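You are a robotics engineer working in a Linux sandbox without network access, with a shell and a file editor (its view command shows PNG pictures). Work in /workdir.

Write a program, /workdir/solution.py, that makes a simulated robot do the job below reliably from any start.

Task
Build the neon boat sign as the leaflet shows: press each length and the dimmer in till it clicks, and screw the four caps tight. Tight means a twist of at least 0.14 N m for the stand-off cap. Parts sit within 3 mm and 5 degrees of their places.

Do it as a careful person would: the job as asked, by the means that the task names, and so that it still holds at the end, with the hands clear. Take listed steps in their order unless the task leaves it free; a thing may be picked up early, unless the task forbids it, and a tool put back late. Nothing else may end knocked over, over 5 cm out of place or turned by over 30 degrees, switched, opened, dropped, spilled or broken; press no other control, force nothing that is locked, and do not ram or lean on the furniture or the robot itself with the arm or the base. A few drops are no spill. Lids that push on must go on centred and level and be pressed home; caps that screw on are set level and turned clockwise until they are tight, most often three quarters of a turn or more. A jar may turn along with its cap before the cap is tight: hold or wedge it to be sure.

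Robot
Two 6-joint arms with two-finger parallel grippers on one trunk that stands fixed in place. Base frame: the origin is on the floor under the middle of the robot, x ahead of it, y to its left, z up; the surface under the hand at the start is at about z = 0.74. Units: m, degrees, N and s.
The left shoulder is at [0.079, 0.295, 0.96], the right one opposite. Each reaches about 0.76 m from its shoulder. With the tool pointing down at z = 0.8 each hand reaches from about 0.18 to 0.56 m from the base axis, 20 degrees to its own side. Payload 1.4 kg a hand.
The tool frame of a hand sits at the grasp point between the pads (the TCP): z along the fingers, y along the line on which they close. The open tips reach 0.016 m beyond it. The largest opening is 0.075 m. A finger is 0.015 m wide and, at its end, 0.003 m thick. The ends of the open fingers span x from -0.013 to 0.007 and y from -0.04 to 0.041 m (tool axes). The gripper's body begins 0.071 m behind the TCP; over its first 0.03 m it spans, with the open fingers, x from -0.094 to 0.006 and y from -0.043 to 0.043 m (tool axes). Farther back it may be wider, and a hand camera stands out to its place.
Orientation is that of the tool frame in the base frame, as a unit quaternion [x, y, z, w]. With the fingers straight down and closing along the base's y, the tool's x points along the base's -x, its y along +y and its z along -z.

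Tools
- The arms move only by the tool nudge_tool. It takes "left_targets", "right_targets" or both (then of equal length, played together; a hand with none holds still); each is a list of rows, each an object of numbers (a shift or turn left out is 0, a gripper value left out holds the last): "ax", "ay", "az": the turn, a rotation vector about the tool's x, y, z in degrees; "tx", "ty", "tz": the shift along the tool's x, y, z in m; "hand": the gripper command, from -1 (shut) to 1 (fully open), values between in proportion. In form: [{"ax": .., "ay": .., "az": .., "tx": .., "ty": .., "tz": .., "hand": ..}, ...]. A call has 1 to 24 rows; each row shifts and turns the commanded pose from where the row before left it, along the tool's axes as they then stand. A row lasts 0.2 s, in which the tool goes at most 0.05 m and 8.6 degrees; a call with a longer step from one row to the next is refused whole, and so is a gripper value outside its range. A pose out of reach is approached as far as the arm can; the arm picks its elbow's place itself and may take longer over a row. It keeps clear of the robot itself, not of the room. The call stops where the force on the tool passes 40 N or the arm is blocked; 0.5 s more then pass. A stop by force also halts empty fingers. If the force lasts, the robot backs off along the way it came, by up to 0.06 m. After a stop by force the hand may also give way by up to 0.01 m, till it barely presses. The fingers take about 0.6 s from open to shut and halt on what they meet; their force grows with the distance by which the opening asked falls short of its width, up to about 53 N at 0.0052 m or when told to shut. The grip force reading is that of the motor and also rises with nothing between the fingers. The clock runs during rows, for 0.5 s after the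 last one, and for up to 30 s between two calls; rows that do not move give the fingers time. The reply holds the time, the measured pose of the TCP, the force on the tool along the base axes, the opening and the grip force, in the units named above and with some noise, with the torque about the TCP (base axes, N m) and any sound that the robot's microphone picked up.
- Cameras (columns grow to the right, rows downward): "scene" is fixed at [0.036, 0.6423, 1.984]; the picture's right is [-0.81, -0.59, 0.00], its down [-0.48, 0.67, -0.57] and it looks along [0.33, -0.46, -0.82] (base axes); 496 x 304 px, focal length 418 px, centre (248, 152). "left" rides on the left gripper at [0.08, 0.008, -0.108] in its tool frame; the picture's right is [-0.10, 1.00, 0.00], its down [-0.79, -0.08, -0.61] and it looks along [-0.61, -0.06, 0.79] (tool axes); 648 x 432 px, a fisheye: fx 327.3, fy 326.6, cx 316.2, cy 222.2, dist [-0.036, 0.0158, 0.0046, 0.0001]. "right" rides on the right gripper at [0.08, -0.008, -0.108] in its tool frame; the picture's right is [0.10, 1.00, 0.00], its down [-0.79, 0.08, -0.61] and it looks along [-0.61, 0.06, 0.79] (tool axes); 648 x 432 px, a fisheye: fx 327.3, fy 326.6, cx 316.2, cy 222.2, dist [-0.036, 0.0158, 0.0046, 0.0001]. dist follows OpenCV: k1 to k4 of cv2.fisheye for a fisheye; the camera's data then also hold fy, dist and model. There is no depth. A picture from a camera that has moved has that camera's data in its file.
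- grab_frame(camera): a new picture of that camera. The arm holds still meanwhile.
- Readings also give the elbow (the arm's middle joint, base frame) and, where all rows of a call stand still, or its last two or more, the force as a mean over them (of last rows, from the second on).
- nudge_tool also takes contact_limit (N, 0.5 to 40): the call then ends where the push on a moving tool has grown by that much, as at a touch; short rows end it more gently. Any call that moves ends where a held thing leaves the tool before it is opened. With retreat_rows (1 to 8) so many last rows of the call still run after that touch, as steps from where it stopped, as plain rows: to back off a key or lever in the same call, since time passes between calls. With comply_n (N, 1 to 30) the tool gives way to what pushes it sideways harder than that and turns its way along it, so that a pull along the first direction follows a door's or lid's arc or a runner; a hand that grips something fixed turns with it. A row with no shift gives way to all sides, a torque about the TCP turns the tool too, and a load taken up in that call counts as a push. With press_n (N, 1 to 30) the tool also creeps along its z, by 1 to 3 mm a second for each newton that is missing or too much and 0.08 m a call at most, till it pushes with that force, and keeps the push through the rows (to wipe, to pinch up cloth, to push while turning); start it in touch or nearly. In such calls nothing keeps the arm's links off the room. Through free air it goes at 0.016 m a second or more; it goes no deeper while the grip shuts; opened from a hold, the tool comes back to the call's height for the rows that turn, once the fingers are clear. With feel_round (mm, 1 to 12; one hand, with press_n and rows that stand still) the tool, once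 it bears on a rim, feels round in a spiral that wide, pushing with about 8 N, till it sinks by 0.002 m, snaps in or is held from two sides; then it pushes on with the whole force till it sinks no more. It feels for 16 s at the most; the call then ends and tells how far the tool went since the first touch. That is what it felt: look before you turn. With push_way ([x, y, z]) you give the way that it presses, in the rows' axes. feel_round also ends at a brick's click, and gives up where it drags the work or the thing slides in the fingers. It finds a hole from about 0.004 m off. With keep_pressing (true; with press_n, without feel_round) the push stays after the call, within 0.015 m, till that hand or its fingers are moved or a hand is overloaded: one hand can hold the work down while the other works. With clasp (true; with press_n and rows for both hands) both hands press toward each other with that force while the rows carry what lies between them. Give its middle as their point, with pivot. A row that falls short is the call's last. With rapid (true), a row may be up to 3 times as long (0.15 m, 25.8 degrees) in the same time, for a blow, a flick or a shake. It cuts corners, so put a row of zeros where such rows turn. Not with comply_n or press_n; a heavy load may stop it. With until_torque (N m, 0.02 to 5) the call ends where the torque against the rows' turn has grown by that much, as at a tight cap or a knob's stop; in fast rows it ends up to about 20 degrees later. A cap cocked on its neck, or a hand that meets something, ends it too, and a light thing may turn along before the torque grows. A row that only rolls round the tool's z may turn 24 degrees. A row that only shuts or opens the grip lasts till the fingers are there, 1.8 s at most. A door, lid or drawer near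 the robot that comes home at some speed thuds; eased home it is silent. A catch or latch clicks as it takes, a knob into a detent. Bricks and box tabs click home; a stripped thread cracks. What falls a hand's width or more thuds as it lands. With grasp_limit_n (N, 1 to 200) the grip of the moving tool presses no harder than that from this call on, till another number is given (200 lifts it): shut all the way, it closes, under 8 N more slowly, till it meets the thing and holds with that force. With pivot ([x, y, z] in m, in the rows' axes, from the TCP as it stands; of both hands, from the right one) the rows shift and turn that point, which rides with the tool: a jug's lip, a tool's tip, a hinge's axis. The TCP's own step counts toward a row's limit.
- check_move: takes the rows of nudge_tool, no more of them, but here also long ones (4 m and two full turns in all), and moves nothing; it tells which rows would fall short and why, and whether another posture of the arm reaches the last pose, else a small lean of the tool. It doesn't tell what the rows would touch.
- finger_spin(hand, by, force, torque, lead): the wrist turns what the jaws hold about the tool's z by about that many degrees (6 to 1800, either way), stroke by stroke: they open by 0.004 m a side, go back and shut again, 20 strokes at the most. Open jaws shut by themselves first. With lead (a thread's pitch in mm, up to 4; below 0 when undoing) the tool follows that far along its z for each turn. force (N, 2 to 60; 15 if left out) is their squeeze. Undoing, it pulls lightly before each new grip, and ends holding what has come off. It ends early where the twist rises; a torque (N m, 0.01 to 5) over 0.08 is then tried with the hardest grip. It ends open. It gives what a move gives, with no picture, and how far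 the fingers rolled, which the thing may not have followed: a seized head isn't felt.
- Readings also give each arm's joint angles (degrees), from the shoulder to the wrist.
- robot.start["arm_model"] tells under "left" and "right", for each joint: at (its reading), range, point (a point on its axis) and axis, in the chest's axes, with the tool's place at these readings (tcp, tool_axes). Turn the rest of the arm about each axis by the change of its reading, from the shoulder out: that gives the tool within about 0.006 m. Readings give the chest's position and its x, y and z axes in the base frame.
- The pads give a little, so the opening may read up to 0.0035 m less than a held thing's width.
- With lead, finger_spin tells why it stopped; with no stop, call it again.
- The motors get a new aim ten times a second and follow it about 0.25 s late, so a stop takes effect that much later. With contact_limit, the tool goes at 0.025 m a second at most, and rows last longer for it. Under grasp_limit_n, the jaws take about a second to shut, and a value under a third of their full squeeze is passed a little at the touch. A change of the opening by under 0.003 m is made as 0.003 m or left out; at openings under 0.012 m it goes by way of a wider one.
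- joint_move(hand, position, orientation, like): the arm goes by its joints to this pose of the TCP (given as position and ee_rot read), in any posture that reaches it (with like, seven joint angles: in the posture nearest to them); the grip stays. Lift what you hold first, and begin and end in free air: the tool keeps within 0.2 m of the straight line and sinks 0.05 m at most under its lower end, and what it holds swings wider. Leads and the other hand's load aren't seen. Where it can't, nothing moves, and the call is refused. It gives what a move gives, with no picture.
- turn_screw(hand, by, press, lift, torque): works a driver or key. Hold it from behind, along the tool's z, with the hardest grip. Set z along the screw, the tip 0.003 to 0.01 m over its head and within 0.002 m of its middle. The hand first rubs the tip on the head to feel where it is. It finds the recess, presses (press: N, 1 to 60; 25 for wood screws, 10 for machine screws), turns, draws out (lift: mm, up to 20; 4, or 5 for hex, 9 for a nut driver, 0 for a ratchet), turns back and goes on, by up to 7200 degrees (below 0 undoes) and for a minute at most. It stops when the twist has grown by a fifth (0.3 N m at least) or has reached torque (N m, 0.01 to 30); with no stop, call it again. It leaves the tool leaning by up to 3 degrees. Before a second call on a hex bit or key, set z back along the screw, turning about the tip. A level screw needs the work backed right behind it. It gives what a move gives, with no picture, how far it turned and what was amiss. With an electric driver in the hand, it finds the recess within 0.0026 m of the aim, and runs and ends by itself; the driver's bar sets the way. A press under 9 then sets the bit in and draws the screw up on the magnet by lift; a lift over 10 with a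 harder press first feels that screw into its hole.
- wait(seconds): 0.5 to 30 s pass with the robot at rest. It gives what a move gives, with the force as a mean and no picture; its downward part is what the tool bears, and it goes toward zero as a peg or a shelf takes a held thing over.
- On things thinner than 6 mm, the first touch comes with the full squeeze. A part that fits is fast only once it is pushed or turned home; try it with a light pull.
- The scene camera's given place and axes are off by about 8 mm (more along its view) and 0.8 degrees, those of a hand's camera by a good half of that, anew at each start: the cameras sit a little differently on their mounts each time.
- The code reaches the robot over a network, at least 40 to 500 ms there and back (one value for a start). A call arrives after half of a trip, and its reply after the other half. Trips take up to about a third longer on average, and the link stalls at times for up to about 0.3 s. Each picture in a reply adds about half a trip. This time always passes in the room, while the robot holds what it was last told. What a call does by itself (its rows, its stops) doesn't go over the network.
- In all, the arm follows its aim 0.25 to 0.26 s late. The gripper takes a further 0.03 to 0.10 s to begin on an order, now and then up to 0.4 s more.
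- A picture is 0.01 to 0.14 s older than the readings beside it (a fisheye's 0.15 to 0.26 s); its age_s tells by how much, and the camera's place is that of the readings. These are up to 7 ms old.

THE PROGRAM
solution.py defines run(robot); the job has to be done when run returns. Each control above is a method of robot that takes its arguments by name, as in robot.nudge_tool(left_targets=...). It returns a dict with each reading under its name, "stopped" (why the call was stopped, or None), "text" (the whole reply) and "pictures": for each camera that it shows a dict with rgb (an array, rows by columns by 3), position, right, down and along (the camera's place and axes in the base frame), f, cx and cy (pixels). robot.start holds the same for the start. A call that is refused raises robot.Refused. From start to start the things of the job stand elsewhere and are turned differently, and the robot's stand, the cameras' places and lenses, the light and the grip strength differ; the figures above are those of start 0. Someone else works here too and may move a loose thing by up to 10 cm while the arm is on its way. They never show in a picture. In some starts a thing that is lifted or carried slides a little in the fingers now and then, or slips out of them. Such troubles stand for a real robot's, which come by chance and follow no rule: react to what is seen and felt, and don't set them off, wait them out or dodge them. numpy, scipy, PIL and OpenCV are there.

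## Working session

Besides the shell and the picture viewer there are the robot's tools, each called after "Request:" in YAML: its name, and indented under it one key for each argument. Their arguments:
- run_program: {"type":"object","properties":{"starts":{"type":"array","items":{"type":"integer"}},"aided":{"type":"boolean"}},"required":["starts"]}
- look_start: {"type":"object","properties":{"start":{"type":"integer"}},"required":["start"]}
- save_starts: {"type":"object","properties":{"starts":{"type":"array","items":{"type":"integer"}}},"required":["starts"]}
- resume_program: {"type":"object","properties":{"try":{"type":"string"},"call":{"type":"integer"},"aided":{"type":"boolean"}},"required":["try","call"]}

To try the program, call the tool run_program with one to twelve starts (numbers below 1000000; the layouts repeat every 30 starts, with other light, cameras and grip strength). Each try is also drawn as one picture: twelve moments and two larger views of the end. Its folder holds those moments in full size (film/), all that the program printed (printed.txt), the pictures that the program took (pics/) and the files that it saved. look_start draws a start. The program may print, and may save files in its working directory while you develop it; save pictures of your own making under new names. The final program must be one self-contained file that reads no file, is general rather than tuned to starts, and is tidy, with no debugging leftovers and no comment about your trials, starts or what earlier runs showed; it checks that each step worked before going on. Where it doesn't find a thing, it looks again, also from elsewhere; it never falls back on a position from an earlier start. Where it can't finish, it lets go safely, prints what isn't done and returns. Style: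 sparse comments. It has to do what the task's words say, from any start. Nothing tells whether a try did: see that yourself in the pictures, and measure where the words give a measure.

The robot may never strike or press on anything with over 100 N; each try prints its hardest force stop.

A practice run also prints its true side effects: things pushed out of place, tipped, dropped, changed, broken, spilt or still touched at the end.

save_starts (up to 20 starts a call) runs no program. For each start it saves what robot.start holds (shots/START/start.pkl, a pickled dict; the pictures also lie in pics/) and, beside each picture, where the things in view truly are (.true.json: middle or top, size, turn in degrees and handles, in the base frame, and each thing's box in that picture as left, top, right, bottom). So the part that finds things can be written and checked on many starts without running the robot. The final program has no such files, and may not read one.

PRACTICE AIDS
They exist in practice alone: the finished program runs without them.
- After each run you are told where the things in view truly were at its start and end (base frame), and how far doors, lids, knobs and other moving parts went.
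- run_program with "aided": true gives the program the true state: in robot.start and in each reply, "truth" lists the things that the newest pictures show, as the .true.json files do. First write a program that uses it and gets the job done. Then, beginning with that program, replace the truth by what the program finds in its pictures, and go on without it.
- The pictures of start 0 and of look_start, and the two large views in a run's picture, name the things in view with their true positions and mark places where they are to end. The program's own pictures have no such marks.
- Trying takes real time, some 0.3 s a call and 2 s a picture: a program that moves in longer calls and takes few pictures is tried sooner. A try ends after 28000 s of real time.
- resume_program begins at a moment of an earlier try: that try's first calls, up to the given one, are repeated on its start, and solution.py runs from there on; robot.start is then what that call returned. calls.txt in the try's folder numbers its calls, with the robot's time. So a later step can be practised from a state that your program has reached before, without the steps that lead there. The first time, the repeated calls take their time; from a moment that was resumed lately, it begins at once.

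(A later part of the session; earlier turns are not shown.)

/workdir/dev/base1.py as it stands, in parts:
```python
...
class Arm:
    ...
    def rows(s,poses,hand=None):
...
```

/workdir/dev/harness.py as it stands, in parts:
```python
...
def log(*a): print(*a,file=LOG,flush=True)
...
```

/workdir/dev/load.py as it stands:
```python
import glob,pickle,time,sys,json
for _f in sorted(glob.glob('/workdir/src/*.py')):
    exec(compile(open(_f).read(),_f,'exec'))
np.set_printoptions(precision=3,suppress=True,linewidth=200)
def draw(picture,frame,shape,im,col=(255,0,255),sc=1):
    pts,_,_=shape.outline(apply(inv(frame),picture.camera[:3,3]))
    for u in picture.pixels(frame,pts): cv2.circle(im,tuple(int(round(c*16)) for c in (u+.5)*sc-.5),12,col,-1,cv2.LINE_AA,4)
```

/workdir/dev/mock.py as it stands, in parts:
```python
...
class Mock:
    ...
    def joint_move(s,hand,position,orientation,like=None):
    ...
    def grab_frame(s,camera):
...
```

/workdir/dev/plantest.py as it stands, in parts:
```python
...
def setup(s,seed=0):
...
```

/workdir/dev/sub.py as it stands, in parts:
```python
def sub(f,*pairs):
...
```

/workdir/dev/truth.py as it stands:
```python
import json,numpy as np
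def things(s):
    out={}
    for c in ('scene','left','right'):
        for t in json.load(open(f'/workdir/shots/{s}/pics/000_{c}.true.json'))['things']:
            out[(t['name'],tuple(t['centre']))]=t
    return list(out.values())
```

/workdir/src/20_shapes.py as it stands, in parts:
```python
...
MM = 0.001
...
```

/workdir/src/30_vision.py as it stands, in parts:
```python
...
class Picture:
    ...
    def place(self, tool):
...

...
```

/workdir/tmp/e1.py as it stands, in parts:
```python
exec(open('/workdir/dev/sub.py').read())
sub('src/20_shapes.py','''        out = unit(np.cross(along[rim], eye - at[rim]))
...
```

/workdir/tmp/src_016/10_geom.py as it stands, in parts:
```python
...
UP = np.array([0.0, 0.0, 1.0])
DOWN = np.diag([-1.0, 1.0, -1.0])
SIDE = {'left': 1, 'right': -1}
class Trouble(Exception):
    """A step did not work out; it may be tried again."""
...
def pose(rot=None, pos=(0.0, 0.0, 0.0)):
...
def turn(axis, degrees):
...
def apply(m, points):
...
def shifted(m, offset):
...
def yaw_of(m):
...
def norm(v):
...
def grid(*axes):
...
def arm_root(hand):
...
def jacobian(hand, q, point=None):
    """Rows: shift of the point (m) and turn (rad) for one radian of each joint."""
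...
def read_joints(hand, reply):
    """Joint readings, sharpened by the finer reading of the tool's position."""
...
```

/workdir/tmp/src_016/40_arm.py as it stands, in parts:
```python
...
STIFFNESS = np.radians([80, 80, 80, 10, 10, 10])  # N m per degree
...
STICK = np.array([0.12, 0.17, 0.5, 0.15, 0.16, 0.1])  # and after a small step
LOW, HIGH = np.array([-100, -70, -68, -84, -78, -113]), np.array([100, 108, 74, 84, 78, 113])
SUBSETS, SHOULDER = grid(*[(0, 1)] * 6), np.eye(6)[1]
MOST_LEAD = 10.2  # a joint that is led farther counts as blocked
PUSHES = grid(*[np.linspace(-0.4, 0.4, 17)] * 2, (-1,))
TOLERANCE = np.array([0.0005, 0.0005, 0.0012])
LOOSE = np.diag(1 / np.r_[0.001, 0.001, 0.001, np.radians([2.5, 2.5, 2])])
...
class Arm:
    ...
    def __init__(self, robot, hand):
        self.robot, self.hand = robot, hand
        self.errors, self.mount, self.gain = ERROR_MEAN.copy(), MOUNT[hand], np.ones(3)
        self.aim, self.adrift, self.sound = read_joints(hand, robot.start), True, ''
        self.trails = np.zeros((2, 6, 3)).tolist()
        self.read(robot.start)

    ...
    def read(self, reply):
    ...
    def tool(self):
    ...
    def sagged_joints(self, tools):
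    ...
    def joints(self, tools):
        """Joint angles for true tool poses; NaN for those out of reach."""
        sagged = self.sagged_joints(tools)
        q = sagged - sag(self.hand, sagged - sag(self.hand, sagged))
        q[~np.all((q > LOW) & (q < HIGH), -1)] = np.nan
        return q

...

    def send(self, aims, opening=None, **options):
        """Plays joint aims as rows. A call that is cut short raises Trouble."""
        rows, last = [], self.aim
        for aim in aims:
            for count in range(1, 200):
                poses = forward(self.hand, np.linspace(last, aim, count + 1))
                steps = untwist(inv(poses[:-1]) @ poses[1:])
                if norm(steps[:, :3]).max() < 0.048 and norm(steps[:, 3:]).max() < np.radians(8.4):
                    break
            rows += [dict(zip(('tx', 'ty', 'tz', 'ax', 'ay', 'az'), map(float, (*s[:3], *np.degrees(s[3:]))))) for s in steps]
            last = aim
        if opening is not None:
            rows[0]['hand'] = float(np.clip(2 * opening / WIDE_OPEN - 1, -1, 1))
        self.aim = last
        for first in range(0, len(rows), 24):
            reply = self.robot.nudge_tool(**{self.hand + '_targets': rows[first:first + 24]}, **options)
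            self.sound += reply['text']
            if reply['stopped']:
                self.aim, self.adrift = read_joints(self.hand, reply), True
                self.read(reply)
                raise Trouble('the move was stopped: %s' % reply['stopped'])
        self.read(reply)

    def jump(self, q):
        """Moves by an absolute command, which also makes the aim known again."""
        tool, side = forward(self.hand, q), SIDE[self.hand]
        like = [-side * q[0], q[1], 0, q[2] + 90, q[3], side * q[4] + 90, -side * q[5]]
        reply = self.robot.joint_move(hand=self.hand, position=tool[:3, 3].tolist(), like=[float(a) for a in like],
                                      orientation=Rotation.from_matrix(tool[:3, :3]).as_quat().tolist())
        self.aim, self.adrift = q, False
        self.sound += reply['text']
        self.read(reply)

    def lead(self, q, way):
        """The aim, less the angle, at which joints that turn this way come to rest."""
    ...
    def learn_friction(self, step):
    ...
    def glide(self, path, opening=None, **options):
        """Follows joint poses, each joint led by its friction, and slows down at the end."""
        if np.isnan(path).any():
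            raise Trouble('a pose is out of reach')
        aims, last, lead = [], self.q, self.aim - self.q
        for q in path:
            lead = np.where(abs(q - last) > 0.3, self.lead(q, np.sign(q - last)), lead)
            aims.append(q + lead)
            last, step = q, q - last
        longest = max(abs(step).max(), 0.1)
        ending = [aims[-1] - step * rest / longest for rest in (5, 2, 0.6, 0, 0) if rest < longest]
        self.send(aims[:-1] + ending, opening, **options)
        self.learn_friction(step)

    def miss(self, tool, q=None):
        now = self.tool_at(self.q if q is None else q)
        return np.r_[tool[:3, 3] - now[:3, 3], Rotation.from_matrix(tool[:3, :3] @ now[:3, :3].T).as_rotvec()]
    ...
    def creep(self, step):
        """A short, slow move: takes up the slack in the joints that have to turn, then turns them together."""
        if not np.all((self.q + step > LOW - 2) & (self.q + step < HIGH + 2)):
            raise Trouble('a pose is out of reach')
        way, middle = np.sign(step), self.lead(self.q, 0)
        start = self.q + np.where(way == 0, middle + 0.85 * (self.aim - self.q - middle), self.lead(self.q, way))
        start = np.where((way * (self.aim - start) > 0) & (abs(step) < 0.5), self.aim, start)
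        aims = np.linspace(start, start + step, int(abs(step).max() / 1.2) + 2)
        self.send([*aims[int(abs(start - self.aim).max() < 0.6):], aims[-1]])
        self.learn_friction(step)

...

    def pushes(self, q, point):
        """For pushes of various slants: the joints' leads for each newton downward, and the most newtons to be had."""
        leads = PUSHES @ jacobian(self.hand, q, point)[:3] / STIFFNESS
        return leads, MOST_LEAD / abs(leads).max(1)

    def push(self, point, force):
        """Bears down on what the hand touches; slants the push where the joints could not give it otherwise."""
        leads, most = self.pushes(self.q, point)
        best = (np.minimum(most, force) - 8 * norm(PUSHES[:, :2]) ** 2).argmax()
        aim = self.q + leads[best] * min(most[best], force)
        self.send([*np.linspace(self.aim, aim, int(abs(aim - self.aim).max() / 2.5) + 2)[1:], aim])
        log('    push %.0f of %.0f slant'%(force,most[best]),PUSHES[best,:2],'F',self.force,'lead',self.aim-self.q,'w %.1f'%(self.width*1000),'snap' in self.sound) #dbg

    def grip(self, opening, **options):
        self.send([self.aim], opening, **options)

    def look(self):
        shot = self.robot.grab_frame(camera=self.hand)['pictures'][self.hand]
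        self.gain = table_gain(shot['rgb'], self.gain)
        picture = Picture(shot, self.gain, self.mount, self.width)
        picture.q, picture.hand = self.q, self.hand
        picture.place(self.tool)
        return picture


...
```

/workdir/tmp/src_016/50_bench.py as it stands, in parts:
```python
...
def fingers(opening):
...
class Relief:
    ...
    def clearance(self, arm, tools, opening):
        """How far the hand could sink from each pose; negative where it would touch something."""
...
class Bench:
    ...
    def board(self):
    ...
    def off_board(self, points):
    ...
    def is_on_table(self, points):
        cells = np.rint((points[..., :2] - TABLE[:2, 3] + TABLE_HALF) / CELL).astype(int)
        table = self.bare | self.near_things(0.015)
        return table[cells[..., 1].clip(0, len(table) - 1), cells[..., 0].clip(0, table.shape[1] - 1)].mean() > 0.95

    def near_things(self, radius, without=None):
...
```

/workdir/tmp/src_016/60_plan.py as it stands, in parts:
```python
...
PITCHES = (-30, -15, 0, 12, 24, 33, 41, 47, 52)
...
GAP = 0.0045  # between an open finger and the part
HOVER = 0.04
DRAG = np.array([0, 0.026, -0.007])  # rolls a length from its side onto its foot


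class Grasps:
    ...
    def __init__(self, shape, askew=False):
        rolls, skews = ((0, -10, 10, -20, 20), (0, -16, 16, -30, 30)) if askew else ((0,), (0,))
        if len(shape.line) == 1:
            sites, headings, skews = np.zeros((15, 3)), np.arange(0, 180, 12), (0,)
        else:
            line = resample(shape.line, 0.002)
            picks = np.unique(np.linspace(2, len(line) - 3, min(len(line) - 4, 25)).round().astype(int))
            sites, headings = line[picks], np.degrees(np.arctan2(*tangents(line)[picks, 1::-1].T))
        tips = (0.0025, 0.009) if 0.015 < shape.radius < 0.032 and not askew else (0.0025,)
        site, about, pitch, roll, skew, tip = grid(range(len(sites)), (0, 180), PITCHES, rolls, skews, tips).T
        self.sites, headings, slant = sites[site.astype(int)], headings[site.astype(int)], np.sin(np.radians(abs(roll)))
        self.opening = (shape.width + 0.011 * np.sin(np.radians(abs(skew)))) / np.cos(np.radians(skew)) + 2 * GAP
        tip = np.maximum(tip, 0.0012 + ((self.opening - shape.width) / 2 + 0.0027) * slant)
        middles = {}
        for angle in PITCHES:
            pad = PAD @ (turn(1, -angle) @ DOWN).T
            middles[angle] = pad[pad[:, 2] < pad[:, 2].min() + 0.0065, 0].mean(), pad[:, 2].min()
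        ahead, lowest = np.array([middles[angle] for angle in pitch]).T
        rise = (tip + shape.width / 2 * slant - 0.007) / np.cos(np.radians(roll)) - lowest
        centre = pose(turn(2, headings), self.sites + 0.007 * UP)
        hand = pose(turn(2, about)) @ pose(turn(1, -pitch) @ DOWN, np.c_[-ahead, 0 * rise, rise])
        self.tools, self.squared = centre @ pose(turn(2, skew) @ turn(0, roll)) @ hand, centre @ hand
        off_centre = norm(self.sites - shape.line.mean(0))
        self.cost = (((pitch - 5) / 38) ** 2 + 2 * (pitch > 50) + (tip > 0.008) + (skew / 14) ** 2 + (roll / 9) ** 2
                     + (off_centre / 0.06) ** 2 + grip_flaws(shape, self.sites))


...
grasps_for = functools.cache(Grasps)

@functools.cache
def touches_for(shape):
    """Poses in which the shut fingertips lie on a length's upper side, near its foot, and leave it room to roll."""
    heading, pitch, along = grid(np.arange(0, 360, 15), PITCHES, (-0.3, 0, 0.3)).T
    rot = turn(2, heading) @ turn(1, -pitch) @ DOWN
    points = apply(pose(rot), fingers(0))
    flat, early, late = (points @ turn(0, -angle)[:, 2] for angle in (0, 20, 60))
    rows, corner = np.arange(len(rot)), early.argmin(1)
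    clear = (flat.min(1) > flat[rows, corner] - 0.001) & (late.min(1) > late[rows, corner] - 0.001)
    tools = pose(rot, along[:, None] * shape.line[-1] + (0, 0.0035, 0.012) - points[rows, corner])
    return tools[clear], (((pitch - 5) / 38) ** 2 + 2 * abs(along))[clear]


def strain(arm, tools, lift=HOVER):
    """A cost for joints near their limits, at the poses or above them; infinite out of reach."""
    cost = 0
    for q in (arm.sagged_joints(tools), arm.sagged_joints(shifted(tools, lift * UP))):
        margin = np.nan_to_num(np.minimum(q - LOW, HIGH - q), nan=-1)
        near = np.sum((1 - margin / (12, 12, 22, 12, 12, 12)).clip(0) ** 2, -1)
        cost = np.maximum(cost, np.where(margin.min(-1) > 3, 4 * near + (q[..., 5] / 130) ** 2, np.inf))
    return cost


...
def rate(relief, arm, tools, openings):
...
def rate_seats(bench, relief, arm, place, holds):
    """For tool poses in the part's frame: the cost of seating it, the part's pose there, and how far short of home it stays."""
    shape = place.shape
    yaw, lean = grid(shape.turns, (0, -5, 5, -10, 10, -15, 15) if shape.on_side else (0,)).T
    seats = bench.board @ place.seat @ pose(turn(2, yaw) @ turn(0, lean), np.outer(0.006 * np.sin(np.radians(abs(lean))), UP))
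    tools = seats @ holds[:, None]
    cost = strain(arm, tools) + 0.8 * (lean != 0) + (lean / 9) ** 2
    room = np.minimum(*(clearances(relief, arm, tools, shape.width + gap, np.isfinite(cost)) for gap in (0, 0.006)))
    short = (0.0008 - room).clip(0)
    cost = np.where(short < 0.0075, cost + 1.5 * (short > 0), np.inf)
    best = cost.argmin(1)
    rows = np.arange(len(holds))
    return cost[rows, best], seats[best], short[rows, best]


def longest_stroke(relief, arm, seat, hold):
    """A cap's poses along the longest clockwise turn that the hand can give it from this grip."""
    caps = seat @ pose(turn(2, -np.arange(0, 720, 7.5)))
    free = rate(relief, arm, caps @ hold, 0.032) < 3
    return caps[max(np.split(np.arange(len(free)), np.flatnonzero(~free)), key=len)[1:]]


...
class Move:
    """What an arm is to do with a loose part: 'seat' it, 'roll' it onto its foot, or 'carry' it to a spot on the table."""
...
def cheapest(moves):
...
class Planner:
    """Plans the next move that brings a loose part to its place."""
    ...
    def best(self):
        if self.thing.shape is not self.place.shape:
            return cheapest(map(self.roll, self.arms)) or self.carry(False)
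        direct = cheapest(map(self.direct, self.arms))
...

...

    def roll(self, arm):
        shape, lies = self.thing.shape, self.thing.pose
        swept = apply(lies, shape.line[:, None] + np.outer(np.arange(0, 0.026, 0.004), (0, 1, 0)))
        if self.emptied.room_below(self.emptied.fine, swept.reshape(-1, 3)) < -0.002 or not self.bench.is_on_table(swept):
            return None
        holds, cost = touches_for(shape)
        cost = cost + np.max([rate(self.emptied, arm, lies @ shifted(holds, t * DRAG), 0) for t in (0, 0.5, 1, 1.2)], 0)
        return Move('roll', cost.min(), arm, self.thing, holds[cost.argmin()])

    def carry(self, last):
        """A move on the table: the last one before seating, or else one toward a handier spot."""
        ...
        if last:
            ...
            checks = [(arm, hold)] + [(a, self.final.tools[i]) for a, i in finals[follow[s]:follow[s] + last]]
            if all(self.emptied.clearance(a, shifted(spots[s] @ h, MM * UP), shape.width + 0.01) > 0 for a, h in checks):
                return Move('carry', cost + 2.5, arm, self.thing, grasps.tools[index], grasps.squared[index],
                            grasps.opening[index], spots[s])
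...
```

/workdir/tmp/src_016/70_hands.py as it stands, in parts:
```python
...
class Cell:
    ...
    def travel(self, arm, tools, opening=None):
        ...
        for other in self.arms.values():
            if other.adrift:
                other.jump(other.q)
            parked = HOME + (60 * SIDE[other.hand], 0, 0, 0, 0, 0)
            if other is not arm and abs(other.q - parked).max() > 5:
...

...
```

View /workdir/tmp/m.png

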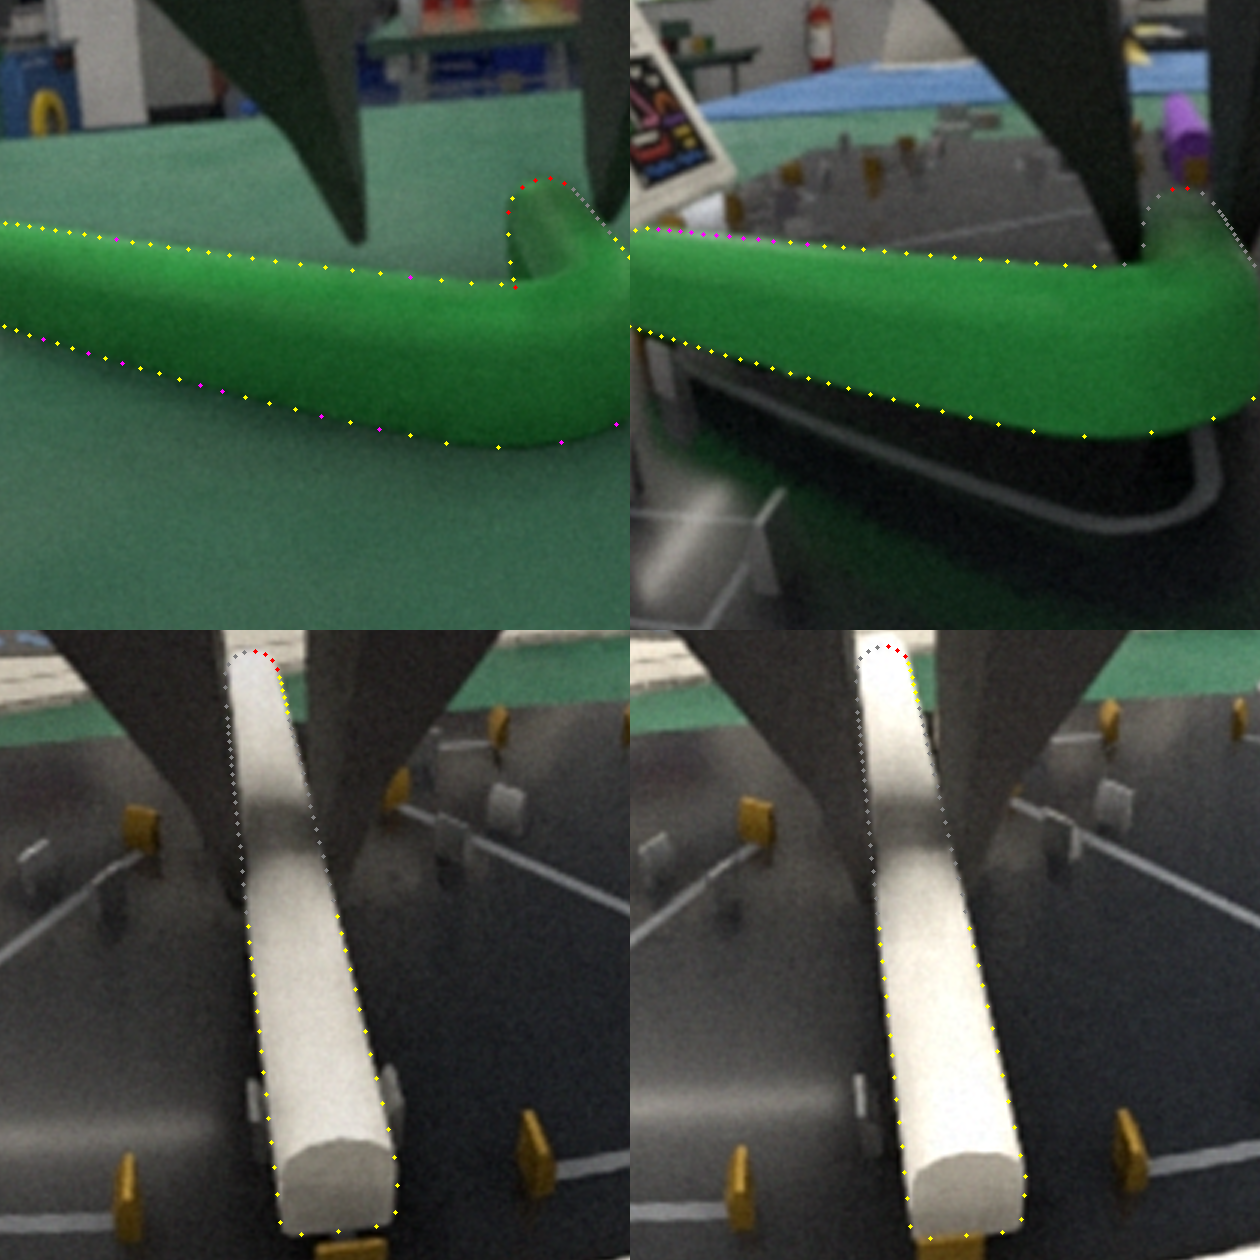

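```bash
cd /workdir; cat > tmp/e2.py <<'E'
exec(open('/workdir/dev/sub.py').read())
sub('src/40_arm.py',
"LOW, HIGH = np.array([-100, -70, -68, -84, -78, -113]), np.array([100, 108, 74, 84, 78, 113])\n",
"LOW, HIGH = np.array([-100, -70, -68, -84, -78, -113]), np.array([100, 108, 74, 84, 78, 113])\nACROSS = 72  # how far an arm may swing in front of the trunk\n",
"MOST_LEAD = 10.2 ","MOST_LEAD = 9.9 ",
"PUSHES = grid(*[np.linspace(-0.4, 0.4, 17)] * 2, (-1,))\n","PUSHES = grid(*[np.linspace(-0.35, 0.35, 15)] * 2, (-1,))\n",
"        self.trails = np.zeros((2, 6, 3)).tolist()\n","""        self.low, self.high, self.trails = LOW.copy(), HIGH.copy(), np.zeros((2, 6, 3)).tolist()
        (self.low if hand == 'left' else self.high)[0] = -SIDE[hand] * ACROSS
""",
"q[~np.all((q > LOW) & (q < HIGH), -1)] = np.nan","q[~np.all((q > self.low) & (q < self.high), -1)] = np.nan",
"(self.q + step > LOW - 2) & (self.q + step < HIGH + 2)","(self.q + step > self.low - 2) & (self.q + step < self.high + 2)",
'''    def send(self, aims, opening=None, **options):
        """Plays joint aims as rows. A call that is cut short raises Trouble."""
''','''    def send(self, aims, opening=None, opening_row=0, **options):
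        """Plays joint aims as rows. A call that is cut short raises Trouble."""
        if self.adrift:
            self.jump(self.aim)
''',"rows[0]['hand'] =","rows[opening_row]['hand'] =",
'''            if reply['stopped']:
                self.aim, self.adrift = read_joints(self.hand, reply), True
                self.read(reply)
                raise Trouble('the move was stopped: %s' % reply['stopped'])
''','''            if reply['stopped'] or 'out of reach' in reply['text']:
                self.aim, self.adrift = read_joints(self.hand, reply), True
                self.read(reply)
                raise Trouble(reply['stopped'] or 'a pose is out of reach')
''','''        reply = self.robot.joint_move(hand=self.hand, position=tool[:3, 3].tolist(), like=[float(a) for a in like],
                                      orientation=Rotation.from_matrix(tool[:3, :3]).as_quat().tolist())
        self.aim, self.adrift = q, False
        self.sound += reply['text']
''','''        self.adrift = False
        try:
            reply = self.robot.joint_move(hand=self.hand, position=tool[:3, 3].tolist(), like=[float(a) for a in like],
                                          orientation=Rotation.from_matrix(tool[:3, :3]).as_quat().tolist())
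        except self.robot.Refused:
            return
        self.aim = q
        self.sound += reply['text']
''','''        self.send(aims[:-1] + ending, opening, **options)
        self.learn_friction(step)
''','''        self.send(aims[:-1] + ending, opening, **options)
        self.learn_friction(step)
        self.adrift = abs(self.q - last).max() > 2.5
        if self.adrift: log('  ADRIFT',self.q-last) #dbg
''','''    def pushes(self, q, point):
        """For pushes of various slants: the joints' leads for each newton downward, and the most newtons to be had."""
        leads = PUSHES @ jacobian(self.hand, q, point)[:3] / STIFFNESS
        return leads, MOST_LEAD / abs(leads).max(1)
''','''    def pushes(self, q, point, slants=PUSHES):
        """For pushes of various slants: the joints' leads for each newton downward, and the most newtons to be had."""
        leads = slants @ jacobian(self.hand, q, point)[..., :3, :] / STIFFNESS
        return leads, MOST_LEAD / abs(leads).max(-1)
''','''        """Bears down on what the hand touches; slants the push where the joints could not give it otherwise."""
''','''        """Bears down on what the hand touches, at a slant if need be; tells whether the joints had that much to give."""
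''',"""self.sound) #dbg

    def grip(self, opening, **options):
        self.send([self.aim], opening, **options)
""","""self.sound) #dbg
        return most[best] >= force

    def grip(self, opening, **options):
        \"\"\"Takes the strain off the joints, then moves the fingers.\"\"\"
        try:
            self.send([self.q + self.lead(self.q, 0)] * 2, opening, -1, **options)
        except Trouble:
            self.send([self.aim], opening, **options)
""","""        shot = self.robot.grab_frame(camera=self.hand)['pictures'][self.hand]
""","""        reply = self.robot.grab_frame(camera=self.hand)
        shot, self.sound = reply['pictures'][self.hand], self.sound + reply['text']
""")
sub('src/70_hands.py','''            if other.adrift:
                other.jump(other.q)
''','')
E
python3 tmp/e2.py; cat dev/mock.py | head -120; cat dev/plantest.py
```

```text
# crude stand-in for the robot: play-operator joints, flat-shaded pictures, height-only contact.  usage: mock.py START [troubles]
import os,sys,time as _t
exec(open('/workdir/dev/plantest.py').read().split("if __name__")[0])
RGB=dict(red=(200,40,40),orange=(240,140,30),yellow=(235,220,60),green=(40,200,60),blue=(30,110,230),purple=(140,60,200),pink=(240,130,190),white=(230,230,230),grey=(130,130,132))
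class Mock:
    class Refused(Exception): pass
    def __init__(s,start,trouble=0):
        s.start=pickle.load(open(f'/workdir/shots/{start%40}/start.pkl','rb'));s.t=0;s.rng=np.random.default_rng(start);s.trouble=trouble
        b,_=setup(start%40);s.board=b.board;s.things=b.things;s.places=b.places
        s.q={h:read_joints(h,s.start) for h in SIDE};s.aim={h:v.copy() for h,v in s.q.items()};s.w={h:.075 for h in SIDE};s.F={h:np.zeros(3) for h in SIDE}
        s.err={h:ERROR_MEAN+ERROR_SPREAD*s.rng.normal(size=18)*.6 for h in SIDE};s.held={};s.text='';s.fixed=[];s.rays={};s.stopped=None;s.turned={}
        s.tex=np.full((1080,1440,3),45,np.uint8)
        for p in s.places[:14]: cv2.polylines(s.tex,[np.int32((apply(p.seat,p.shape.line)[:,:2]+BOARD_HALF)*4000*16)],False,(150,150,150),11,cv2.LINE_AA,4)
    def tool(s,h,q=None):
        q=s.q[h] if q is None else q;return true_tool(h,s.err[h],q+sag(h,q))
    def reply(s):
        r=dict(time_s=s.t,stopped=s.stopped,text=s.text,pictures={});s.text='';s.stopped=None
        for h,q in s.q.items():
            q=q+BACKLASH*np.clip(s.aim[h]-q,-1,1);side=SIDE[h];r[h+'_joint angles']=[-side*q[0],q[1],0,q[2]+90,q[3],side*q[4]+90,-side*q[5]]
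            r[h+'_position']=forward(h,q)[:3,3];r[h+'_width']=s.w[h];r[h+'_ft_force']=s.F[h];r[h+'_moment']=[0,0,0];r[h+'_grip_force']=0
        return r
    def seat_of(s,t,frame):
        for p in s.places:
            if p.shape is t.shape:
                for a in p.shape.turns if t.shape.name!='cap' else [yaw_of(inv(s.board@p.seat)@frame)]:
                    f=s.board@p.seat@pose(turn(2,a))
                    if norm((apply(frame,t.shape.line)-apply(f,t.shape.line))[:,:2]).max()<.0028: return f
    def floor(s,pts): return np.where((abs(apply(inv(s.board),pts)[:,:2])-BOARD_HALF).max(1)<0,BOARD_Z,TABLE_Z)
    def gap(s,h,q):
        T=s.tool(h,q);pts=apply(T,fingers(s.w[h])[::3]);g=(pts[:,2]-s.floor(pts)).min();s.on=None
        for t in s.things:
            if t is s.held.get(h,[0])[0]:
                f=T@s.held[h][1];pts=apply(f,t.shape.points[::3]);fl=s.floor(pts);seat=s.seat_of(t,f)
                if fl.max()>.75 and seat is not None: e=apply(f,t.shape.line)[:,2].mean()-BOARD_Z-.003
                else: e=(pts[:,2]-fl-.0085*(fl>.75)).min()
                if e<g: g=e;s.on=(t,seat)
            elif s.w[h]<.004 and t.shape is not t.shape.upright:
                tip=apply(inv(t.pose)@T,(0,0,.016))
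                if abs(tip[0])<t.shape.line[-1,0] and .012<tip[1]<.025 and tip[2]<.011: t.shape=t.shape.upright;t.pose=t.pose@pose(None,(0,.012,0))
            elif s.w[h]<.004 and t.pose[2,3]>.76:
                tip=apply(T,(0,0,.016))
                if norm((apply(t.pose,t.shape.line)-tip)[:,:2]).min()<.006: g=tip[2]-t.pose[2,3]-.015;s.on=(t,s.seat_of(t,t.pose))
        return g
    def go(s,h,aim):
        assert np.isfinite(aim).all(),'row out of reach'
        lag=(aim+s.aim[h])/2;s.aim[h]=aim;b=np.array([.5,.1+.15*abs(weight_torque(h,s.q[h])[1]),1.15,1.15,1.1,.85])+s.rng.normal(size=6)*.05;q=np.clip(s.q[h],lag-BIAS-b,lag-BIAS+b);s.F[h]=np.zeros(3)
        if s.tool(h,q)[2,3]<.9 and s.gap(h,q)<-1e-5 and s.gap(h,q)<s.gap(h,s.q[h]):
            J=jacobian(h,s.q[h])[:3];tau=(s.q[h]-q)*STIFFNESS;s.F[h]=np.linalg.lstsq(J.T,tau,rcond=None)[0];F=s.F[h];lo,hi=s.q[h],q
            for _ in range(6):
                mid=(lo+hi)/2
                if s.gap(h,mid)<0: hi=mid
                else: lo=mid
            q=lo;s.gap(h,hi)
            if s.on and s.on[1] is not None and F[2]>20 and s.on[0] not in s.fixed and s.on[0].shape.name!='cap': s.fixed.append(s.on[0]);s.text+='heard: snap'
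        s.q[h]=q
        if h in s.held:
            t=s.held[h][0];t.pose=s.tool(h)@s.held[h][1]
            if t.pose[2,3]>.8 and s.rng.random()<.004*s.trouble: print('  [slips out]',t.shape.name,s.t);s.drop(h);s.w[h]=0
            elif t.pose[2,3]>.8 and s.rng.random()<.01*s.trouble: print('  [slides]',t.shape.name,s.t);s.held[h]=(t,twist(np.array([.003,0,.002,0,.1,0])*s.rng.normal(size=6))@s.held[h][1])
    def drop(s,h):
        t=s.held.pop(h)[0];seat=s.seat_of(t,t.pose)
        if seat is not None and t.pose[2,3]<BOARD_Z+.011: t.pose=seat;return
        f=t.pose@(np.eye(4) if t.shape is t.shape.upright else pose(turn(0,90),(0,.0075,.006)));up=t.shape.upright;z=s.floor(f[None,:3,3])[0];z+=.0085*(z>.75)
        if f[2,2]>.75 or not up.on_side: t.shape=up;t.pose=flat_pose(*f[:2,3],z,yaw_of(f))
        else: t.shape=up.on_side;t.pose=flat_pose(*apply(f,(0,0,.0075))[:2],z,yaw_of(f)+180*(f[2,1]<0))
    def hand(s,h,v):
        w=.0375*(v+1)
        if h in s.held:
            if w>s.held[h][0].shape.width: s.drop(h);s.w[h]=w
            return
        T=s.tool(h)
        for t in s.things:
            p=apply(inv(T)@t.pose,t.shape.line+.007*UP);near=(abs(p[:,0])<.012)&(abs(p[:,1])<s.w[h]/2-t.shape.width/2+.002)&(p[:,2]<.0225)&(p[:,2]>-.005)
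            if w<t.shape.width and near.any() and t not in s.fixed:
                s.held[h]=(t,shifted(inv(T)@t.pose,(0,-p[near,1].mean(),0)));s.w[h]=t.shape.width-.0003;return
        s.w[h]=w
    def nudge_tool(s,**k):
        for h in SIDE:
            rows=k.get(h+'_targets',[]);assert len(rows)<=24
            for r in rows:
                x=np.r_[[r.get(a,0) for a in('tx','ty','tz')],np.radians([r.get(a,0) for a in('ax','ay','az')])];assert np.isfinite(x).all() and norm(x[:3])<.05
                if 'hand' in r: s.hand(h,r['hand'])
                s.go(h,inverse(h,forward(h,s.aim[h])@twist(x)));s.t+=.2
            if rows: s.go(h,s.aim[h])
            for t in s.things:
                if s.trouble and t.pose[2,3]<.745 and not s.held and norm(t.pose[:3,3]-s.tool(h)[:3,3])<.12 and s.rng.random()<.02*s.trouble:
                    f=shifted(t.pose,np.r_[s.rng.uniform(-.07,.07,2),0]);L=apply(f,t.shape.line)
                    if s.floor(apply(f,t.shape.points*(1.3,2,1))).max()<.75 and all(o is t or norm(apply(o.pose,o.shape.line)[:,None]-L).min()>.03 for o in s.things): t.pose=f;print('  [moved]',t.shape.name,s.t)
        s.t+=.8;return s.reply()
    def joint_move(s,hand,position,orientation,like=None):
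        s.aim[hand]=inverse(hand,pose(Rotation.from_quat(orientation).as_matrix(),position));s.go(hand,s.aim[hand]);s.t+=2;return s.reply()
    def grab_frame(s,camera):
        shot=dict(s.start['pictures'][camera]);P=Picture(shot,np.ones(3),MOUNT[camera],0);P.place(s.tool(camera))
        if camera not in s.rays:
            d=(grid(np.arange(432),np.arange(648))[:,::-1]-P.centre)/P.focal;r=norm(d);a=np.linspace(0,1.5,500);a=np.interp(r,a*np.polyval([*P.dist[::-1],1],a*a),a)
            s.rays[camera]=np.float32(np.c_[d*(np.sin(a)/np.maximum(r,1e-9))[:,None],np.cos(a)]).reshape(432,648,3)
        M=inv(s.board)@P.camera;R=s.rays[camera]@np.float32(M[:3,:3].T);k=M[2,3]/np.maximum(-R[...,2],1e-3);at=(M[:2,3]+R[...,:2]*k[...,None]+BOARD_HALF)*4000
        im=cv2.remap(s.tex,*np.float32(at).transpose(2,0,1),cv2.INTER_LINEAR,borderValue=tuple(TABLE_RGB));im=cv2.resize(im,None,fx=2,fy=2)
        def fill(px,c):
            if abs(px).max()<1e4: cv2.fillConvexPoly(im,cv2.convexHull(np.int32((px*2+.5)*16)),c,8,4)
        for t in sorted(s.things,key=lambda t:t.pose[2,3]):
            if apply(inv(P.camera),t.pose[:3,3])[2]>.02:
                r=P.pixels(t.pose,t.shape.rings)
                for pair in zip(r,r[1:]): fill(np.concatenate(pair),RGB[t.shape.colour])
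        for c,side in zip(FINGER_CORNERS,(SIDE[camera],-SIDE[camera])):
            c=finger(np.r_[c,[(-.05,.01,-.06)]],side,s.w[camera])
            for idx in ([0,1,2,5,4],[2,3,6,5]): fill(P.pixels(P.tool,c[idx]),(25,25,28))
        shot['rgb']=cv2.resize(im,None,fx=.5,fy=.5,interpolation=cv2.INTER_AREA);s.t+=.4;s.n=getattr(s,'n',0)+1
        if os.environ.get('PICS'): cv2.imwrite('mock%03d.png'%(s.n-1),shot['rgb'][...,::-1])
        r=s.reply();r['pictures']={camera:shot};return r
if __name__=='__main__':
    os.makedirs('/workdir/tmp/m'+sys.argv[1],exist_ok=True);os.chdir('/workdir/tmp/m'+sys.argv[1]);m=Mock(int(sys.argv[1]),float(sys.argv[2]) if sys.argv[2:] else 0)
    import types;sol=types.ModuleType('sol');sys.modules['sol']=sol;exec(compile(open('/workdir/solution.py').read(),'/workdir/solution.py','exec'),sol.__dict__)
    t0=_t.time();sol.run(m);print('t %.0f cpu %.0f fixed %d'%(m.t,_t.time()-t0,len(m.fixed)))
exec(open('/workdir/dev/load.py').read());exec(open('/workdir/dev/truth.py').read())
class R: pass
def setup(s,seed=0):
    r=R();r.start=pickle.load(open(f'/workdir/shots/{s}/start.pkl','rb'))
    arms={h:Arm(r,h) for h in SIDE};cal=Calibration(arms);th=things(s);b=[t for t in th if 'board' in t['name']][0]
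    cal.board=flat_pose(*b['centre'][:2],BOARD_Z,b['yaw']);bench=Bench(cal);rng=np.random.default_rng(s+seed)
    sh={p.shape.name:p.shape for p in bench.places}
    for t in th:
        n=t['name'].replace('neon ','')
        if n not in sh: continue
        k=sh[n];yaw=t['yaw']+(90 if n in('mast','dimmer') else 0)
        if t['tilt']>45: k=k.on_side;pass
        mid=(k.points.max(0)+k.points.min(0))/2*[1,1,0]
        bench.things.append(Thing(k,flat_pose(*t['centre'][:2],TABLE_Z,yaw)@pose(None,-mid),.3))
    c=bench.cells;near=min(apply(t.pose,t.shape.points)[:,0].min() for t in bench.things)-.015
    near=min(near,apply(cal.board,grid((-.18,.18),(-.135,.135),(0,)))[:,0].min()-.02)
    leaf=(c[...,0]>b['centre'][0]+.24)&(abs(c[...,1]-b['centre'][1]-.03)<.17)&~bench.near_things(.03)
    bench.bare=(c[...,0]>near)&(abs(c[...,1]-b['centre'][1])<.62)&~leaf;bench.open=~leaf;bench.pale=leaf
    while sum(t.shape.name=='cap' for t in bench.things)<4:
        p=np.array([rng.uniform(near+.03,.72),rng.uniform(-.65,-.1),TABLE_Z])
        if norm(p[:2]-[.06,-.3])<.69 and bench.off_board(p)>.03 and min(norm(apply(t.pose,t.shape.line)-p).min() for t in bench.things)>.04 and not(p[0]>b['centre'][0]+.2 and abs(p[1]-b['centre'][1]-.03)<.2):
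            bench.things.append(Thing(sh['cap'],pose(None,p),.3))
    return bench,list(arms.values())
if __name__=='__main__':
  for s in map(int,sys.argv[1:]):
    bench,arms=setup(s);out=[];t0=time.time();n=0
    for place in bench.places:
        th=[t for t in bench.things if t.shape.upright is place.shape]
        th=min(th,key=lambda t:norm(t.pose[:3,3]-(bench.board@place.seat)[:3,3]));o=''
        for k in range(6):
            pl=Planner(bench,arms,th,place);m=pl.best();n+=1
            if m is None: o+='NONE' if any(np.isfinite(c).any() for c in pl.seat_costs.values()) else 'NOSEAT';break
            h=m.arm.hand[0]
            if m.kind=='seat' and place.shape.name=='cap':
                o+='%s%.0f:%d'%(h,m.cost,7.5*len(longest_stroke(pl.relief,m.arm,bench.board@place.seat,m.hold))-7.5);break
            if m.kind=='seat':
                c,seat,short=rate_seats(bench,pl.relief,m.arm,place,m.hold[None]);lean=angle_between(seat[0,:3,2],UP)
                o+='%s%.0f'%(h,m.cost)+('s'*int(short[0]>0))+('/%.0f'%lean if lean>1 else '');break
            o+=h+('R' if m.kind=='roll' else 'M')+('%.0f'%m.cost if m.cost>9 else '')+'>';th.pose=th.pose@pose(None,(0,.012,0)) if m.kind=='roll' else m.spot
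            if m.kind=='roll': th.shape=th.shape.upright
        else: o+='LOOP'
        bench.things.remove(th);place.state='seated';out.append(place.shape.name[:4]+':'+o)
    print(s,n,'%.0fs'%(time.time()-t0),' '.join(out),flush=True)
```

```bash
cd /workdir; cat > tmp/e3.py <<'E'
exec(open('/workdir/dev/sub.py').read())
sub('src/60_plan.py',
"tips = (0.0025, 0.009) if 0.015 < shape.radius < 0.032 and not askew else (0.0025,)","tips = (0.0025, 0.0058) if shape.name != 'cap' and shape.radius < 0.04 and not askew else (0.0025,)",
"+ (tip > 0.008) +","+ (tip > 0.0055) +",
'''def strain(arm, tools''','''@functools.cache
def pokes():
    """Poses in which the shut fingertips stand on the origin."""
    heading, pitch = grid(np.arange(0, 360, 15), PITCHES).T
    rot = turn(2, heading) @ turn(1, -pitch) @ DOWN
    lowest = [p[p[:, 2] < p[:, 2].min() + 0.0005].mean(0) for p in apply(pose(rot), fingers(0))]
    return pose(rot, -np.array(lowest)), (pitch / 30) ** 2


def weakness(arm, tools, wanted):
    """A cost for poses in which the arm cannot press hard."""
    cost, slants = np.zeros(wanted.shape), grid(*[(-0.25, 0, 0.25)] * 2, (-1,))
    most = arm.pushes(arm.sagged_joints(tools[wanted]), tools[wanted][:, :3, 3], slants)[1].max(-1)
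    cost[wanted] = ((30 - most).clip(0) / 7) ** 2
    return cost


def strain(arm, tools''',
"np.minimum(q - LOW, HIGH - q)","np.minimum(q - arm.low, arm.high - q)",
'''    yaw, lean = grid(shape.turns, (0, -5, 5, -10, 10, -15, 15) if shape.on_side else (0,)).T
    seats = bench.board @ place.seat @ pose(turn(2, yaw) @ turn(0, lean), np.outer(0.006 * np.sin(np.radians(abs(lean))), UP))
''','''    yaw, lean = grid(shape.turns, (0, -5, 5, -10, 10, -16, 16, -23, 23) if shape.on_side else (0,)).T
    slope = np.sin(np.radians(lean))
    seats = bench.board @ place.seat @ pose(turn(2, yaw)) @ pose(turn(0, lean), np.c_[0 * slope, 3 * slope, 6 * abs(slope)] * MM)
''',"cost = np.where(short < 0.0075, cost + 1.5 * (short > 0), np.inf)\n",
"cost = np.where(short < 0.0075, cost + (short > 0) + (short / 0.004) ** 2 + weakness(arm, tools, short < 0.0075), np.inf)\n",
'''    free = rate(relief, arm, caps @ hold, 0.032) < 3
    return caps[max(np.split(np.arange(len(free)), np.flatnonzero(~free)), key=len)[1:]]
''','''    free = rate(relief, arm, caps @ hold, CAP_OPENING) < 3
    run = max(np.split(np.arange(len(free)), np.flatnonzero(~free)), key=len)[1:]
    return caps[run[max(len(run) - 19, 0) // 2:][:19]]
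''',"HOVER = 0.04\n","HOVER = 0.04\nCAP_OPENING = 0.034\n",
"return cheapest(map(self.roll, self.arms)) or self.carry(False)","return self.roll(self.thing.pose) or self.carry(False)",
'''    def roll(self, arm):
        shape, lies = self.thing.shape, self.thing.pose
''','''    def roll(self, lies):
        shape = self.thing.shape
''','''        holds, cost = touches_for(shape)
        cost = cost + np.max([rate(self.emptied, arm, lies @ shifted(holds, t * DRAG), 0) for t in (0, 0.5, 1, 1.2)], 0)
        return Move('roll', cost.min(), arm, self.thing, holds[cost.argmin()])
''','''        holds, cost = touches_for(shape)
        tools = lies @ np.array([shifted(holds, t * DRAG) for t in (0, 0.5, 1, 1.2)])
        costs = {arm: cost + rate(self.emptied, arm, tools, 0).max(0) for arm in self.arms}
        return cheapest(Move('roll', c.min(), arm, self.thing, holds[c.argmin()]) for arm, c in costs.items())
''','''            if all(self.emptied.clearance(a, shifted(spots[s] @ h, MM * UP), shape.width + 0.01) > 0 for a, h in checks):
''','''            if (all(self.emptied.clearance(a, shifted(spots[s] @ h, MM * UP), shape.width + 0.01) > 0 for a, h in checks)
                    and (shape is shape.upright or self.roll(spots[s]))):
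''')
sub('src/50_bench.py',"table = self.bare | self.near_things(0.015)\n","table = (self.bare | self.near_things(0.015)) & (self.off_board(self.cells) > 0)\n")
E
python3 tmp/e3.py; export OMP_NUM_THREADS=1; (python3 dev/plantest.py $(seq 0 14) > tmp/p1.txt 2>&1 &) ; python3 dev/plantest.py $(seq 15 29) > tmp/p2.txt 2>&1; sleep 20; cat tmp/p1.txt tmp/p2.txt | sed 's/wave://g;s/cap://g;s/\(hull\|deck\|mast\|penn\|jib\|main\|hori\|sun\|long\|shor\|gull\|dimm\):/\1/g'
```

```text
0 28 17s r0 rM>r1 hulll0 decklR>l1 mastl1 pennlR>lM10>r4/10 jibl1 mainl3 horirR>r0 sunrM>r1 longlR>l1 shorlR>l1 gullr3s gullr5s dimml1 r1:135 r4:67 r1:135 rM>l2:97
1 26 15s r0 r0 hulll2 decklR>l1 mastlR>r0 pennlM>lR>r1 jibr1 mainr1 horirR>r0 sunr4 longlR>l0 shorlR>l1 gullr3s gullr5s dimmr2 r2:90 r2:135 r2:135 r2:135
2 26 18s r0 r0 hulllM>l1 decklR>lM>l0 mastl0 pennlR>l3 jibl1 mainl2 horirR>r0 sunr2 longlR>l1 shorlR>l1 gullr3s gullr3s dimml1 r1:135 r1:135 r1:135 r2:97
3 28 23s rM>r1 r0 hulll0 decklR>l0 mastr0 pennlR>lM>r1 jibl4 mainr1 horirR>r0 sunr1 longlR>lM>r1 shorlR>lM>r1 gullr3s gullr3s dimml1 r1:135 r1:135 r1:135 r2:135
4 25 13s r0 r0 hulll0 decklR>l1 mastl1 pennlR>l7/16 jibl2 mainl3 horirR>r0 sunr3 longlR>l2 shorlR>l2 gullr3s gullr2 dimml1 r1:135 r2:127 r2:135 rM>l2:90
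5 27 16s r0 r2 hulll3 decklR>l0 mastl1 pennlR>l4 jiblM>r1 mainl1 horirR>r0 sunrM>r1 longlR>l2 shorlR>l1 gullr3s gullrM>r3s dimml2 r4:67 r2:135 r2:90 r3:82
6 26 12s r1 r1 hulll1 decklR>r0 mastlR>l0 pennlR>l3 jibl2 mainl2 horirR>r0 sunr3 longlR>l1 shorlR>l1 gullr3s gullr3s dimml0 r1:135 r2:135 r1:135 rM13>l2:135
7 27 13s r0 r1 hulll0 deckrR>r0 mastlR>l0 pennlR>l7/16 jibl1 mainl3 horirR>r1 sunr1 longlR>l4 shorlR>l1 gullrM>r3s gullr4s dimml1 r1:135 r2:120 r1:120 rM>l2:90
8 30 22s r1 r1 hulll0 decklM>lR>l0 mastrM>rR>r0 pennlR>lM>l2 jibl1 mainr1 horirR>r0 sunr1 longlR>l1 shorlR>r1 gullr3s gullrM9>r3s dimml1 r1:135 r1:135 r1:135 rM>r2:105
9 28 19s r1 r0 hulllM>l1 deckrM>rR>r0 mastlR>l0 pennrM>rR>r1 jibl1 mainl1 horirR>r1 sunr1 longlR>l0 shorlR>l1 gullr3s gullr4s dimml1 r1:135 r2:135 r2:105 r2:97
10 27 17s r0 rM>r1 hullr0 decklR>l0 mastr0 pennlR>lM>r4/5 jibl1 mainlM>r1 horirR>r1 sunr1 longlR>l5s shorlR>r3 gullr5s gullr3s dimml1 r1:135 r2:135 r2:135 r3:67
11 27 12s l0 r1 hulll0 decklR>l2 mastlR>l1 pennlR>l10/23 jibl4 mainl4 horirR>r0 sunr1 longrR>r0 shorlR>l1 gullr5s gullrM>r3s dimml1 r2:135 r2:97 r2:97 rM>l2:90
12 26 13s r1 r1 hulll1 deckrR>l0 mastl0 pennlR>l6/16 jibl1 mainl1 horirR>r1 sunr1 longlR>l0 shorlR>l1 gullrM>r3s gullr3s dimml1 r2:135 r2:120 r2:90 rM>l2:105
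13 26 15s r1 r1 hulll1 deckl0 mastl1 pennlR>lM>r4/10 jiblM>l1 mainl3 horir1 sunr1 longlR>l1 shorlR>r1 gullrM>r3s gullr3s dimml1 r1:135 r2:127 r2:135 rM>l2:97
14 27 22s rM>r0 r0 hulll0 decklR>l0 mastr0 pennlR>l3 jibl3 mainlM>r1 horirR>r1 sunr1 longlR>lM>l1 shorlR>r2 gullr4s gullr3s dimml1 r1:135 r1:135 r2:120 r2:82
15 26 19s r0 rM>r0 hulll0 deckl0 mastr0 pennlR>l2 jibl2 mainr1 horirR>r1 sunrM14>r1 longlR>l1 shorlR>l2 gullr4s gullr3 dimmlM>l1 r1:135 r1:135 r1:135 r2:127
16 30 21s r1 r1 hullr0 deckl1 mastlR>l3/5 pennlR>r6/16 jiblM>r1 mainl4 horirR>r1 sunrM>r1 longlR>lM>r1 shorlR>lM>r1 gullr4s gullrM>r3s dimml1 r1:135 rM14>r2:97 r1:135 r3:75
17 29 20s r1 r1 hulll0 decklM14>lR>l0 mastl1 pennlR>l7/16 jiblM>l1 mainl2 horirR>rM>r0 sunr2 longlR>l2 shorlR>l1 gullrM>r3s gullr3s dimml1 r1:135 r2:105 r1:135 rM>l2:112
18 26 18s r0 r1 hulll0 decklR>l0 mastlR>l0 pennlR>l1 jiblM>l1 mainl1 horirR>r1 sunr1 longlR>l1 shorlR>l1 gullr3s gullr3s dimml1 r1:120 r2:135 r1:120 r3:105
19 29 23s r1 r0 hulll1 decklR>l0 mastr1 pennlR>lM>r3/10 jibl1 mainr1 horirM12>rR>r1 sunr1 longlR>lM>r1 shorlR>lM>r1 gullr3s gullrM>r3s dimml1 r1:135 r1:120 r2:135 r3:82
20 32 22s r1 r1 hulllM>r1 decklR>lM>r1 mastlR>r0 pennlR>l1 jiblM>r1 mainlM>r1 horirR>r0 sunrM11>l1 longlR>r1 shorlR>l3/5 gullr3 gullr3 dimmlM>r1 r2:112 r1:135 r1:135 rM>r1:135
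21 25 14s r1 r0 hulll1 decklR>l3 mastl0 pennlR>l1 jibl1 mainl1 horirR>r0 sunr1 longlR>l0 shorlR>l1 gulll4s gullr3s dimml1 r1:135 r1:135 r3:45 rM>l1:135
22 29 18s r1 r1 hullr1 deckr1 mastlR>lM>r0 pennlM14>lR>r5/10 jiblM>l2 mainr2 horirR>r2 sunr1 longlR>lM>r1 shorlR>lM>r1 gullr5s gullr3s dimml2 r1:135 r2:120 r1:135 r3:52
23 26 16s r1 r1 hulll1 deckl1 mastlR>l0 pennlR>lM>l1 jibl1 mainl1 horirR>r0 sunr1 longlR>l0 shorlR>l1 gullr3s gullrM>r3s dimml1 r2:112 r1:135 r1:135 r4:45
24 29 19s r1 r1 hulll0 decklR>l0 mastlR>r0 pennlR>l3 jiblM>l1 mainr1 horirR>r0 sunr1 longlR>l1 shorlR>lM>r1 gullrM>r3s gullr5s dimml1 r1:135 r1:135 r1:127 rM>r2:112
25 26 15s l0 r1 hulll1 deckl0 mastl0 pennlR>l2 jiblM>l1 mainl2 horirR>r0 sunr1 longlR>l1 shorlR>l1 gullrM>r3s gullr3s dimml1 r1:135 r3:82 r1:135 rM>l1:135
26 28 19s l0 r1 hulll0 decklR>l1 mastlR>l1 pennrR>r4/10 jiblM>l1 mainl3 horirR>r5 sunr1 longlR>lM13>r1 shorlR>l2 gullr6s gullr3s dimmNONE r2:135 r2:135 r1:135 rM>l2:105
27 27 18s rM>r0 r1 hulll0 decklR>l0 mastl1 pennlR>lM>r1 jibl1 mainr2 horirR>r0 sunr1 longlR>l2 shorlR>l1 gullr3s gullrM>r3s dimml1 r1:135 r1:135 r1:135 r2:97
28 28 19s r1 r4s hulllM>l1 decklR>l1 mastrM10>rR>r0 pennlR>l1 jiblM>l1 mainl1 horirR>r1 sunr2s longlR>l0 shorlR>l1 gullr3 gullr4s dimml4 r2:90 r1:112 r3:82 r4:37
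29 27 14s r1 r1 hulll1 decklR>l0 mastlM>lR>l0 pennlR>l6/16 jibl2 mainl3 horirR>r1 sunr1 longlR>l0 shorlR>l1 gullr3s gullr3s dimml1 r1:135 r1:120 r2:120 rM>l2:112
```

```bash
cd /workdir; grep -n "def weakness\|def pokes\|CAP_OPENING =\|ACROSS =\|def shows_crease\|class Cap\|def roll" src/*.py
cat > tmp/t1.py <<'E'
exec(open('/workdir/dev/plantest.py').read().split("if __name__")[0])
bench,arms=setup(26)
for t in bench.things: print(t.shape.name,t.pose[:2,3].round(3),round(yaw_of(t.pose)),end='; ')
print(bench.board[:2,3])
bench.things=[t for t in bench.things if t.shape.name in('dimmer','cap')]
for p in bench.places[:14]: p.state='seated'
th=[t for t in bench.things if t.shape.name=='dimmer'][0]
pl=Planner(bench,arms,th,bench.places[14])
g=grasps_for(th.shape,True)
for a in arms:
    T=th.pose@g.tools;s=strain(a,T);print(a.hand,np.isfinite(s).sum(),np.isfinite(rate(pl.relief,a,T,g.opening)).sum(),np.isfinite(pl.seat_costs[a]).sum())
print(norm(th.pose[:2,3]-arm_root('left')[:2]))
E
python3 tmp/t1.py
```

```text
src/20_shapes.py:90:class Cap(Shape):
src/30_vision.py:336:def shows_crease(picture, shape, frame):
src/40_arm.py:14:ACROSS = 72  # how far an arm may swing in front of the trunk
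src/60_plan.py:7:CAP_OPENING = 0.034
src/60_plan.py:69:def pokes():
src/60_plan.py:77:def weakness(arm, tools, wanted):
src/60_plan.py:198:    def roll(self, lies):
src/80_work.py:84:    def roll_over(self, move):
wave [ 0.513 -0.384] -106; wave [ 0.323 -0.132] -88; hull [0.357 0.184] -91; deck line [0.545 0.432] 90; mast [0.451 0.207] -101; pennant [0.324 0.023] 16; mainsail [0.551 0.139] -98; jib [0.546 0.265] 115; sun [ 0.411 -0.364] 93; horizon [ 0.68  -0.401] 47; long gleam [0.713 0.261] 85; short gleam [0.421 0.363] 166; gull [ 0.356 -0.47 ] -51; gull [ 0.368 -0.58 ] -170; dimmer [0.661 0.05 ] 86; cap [ 0.516 -0.521] 0; cap [ 0.645 -0.348] 0; cap [ 0.574 -0.557] 0; cap [ 0.601 -0.518] 0; [ 0.495 -0.1  ]
left 284 0 416
right 99 0 218
0.6509231905532327
```

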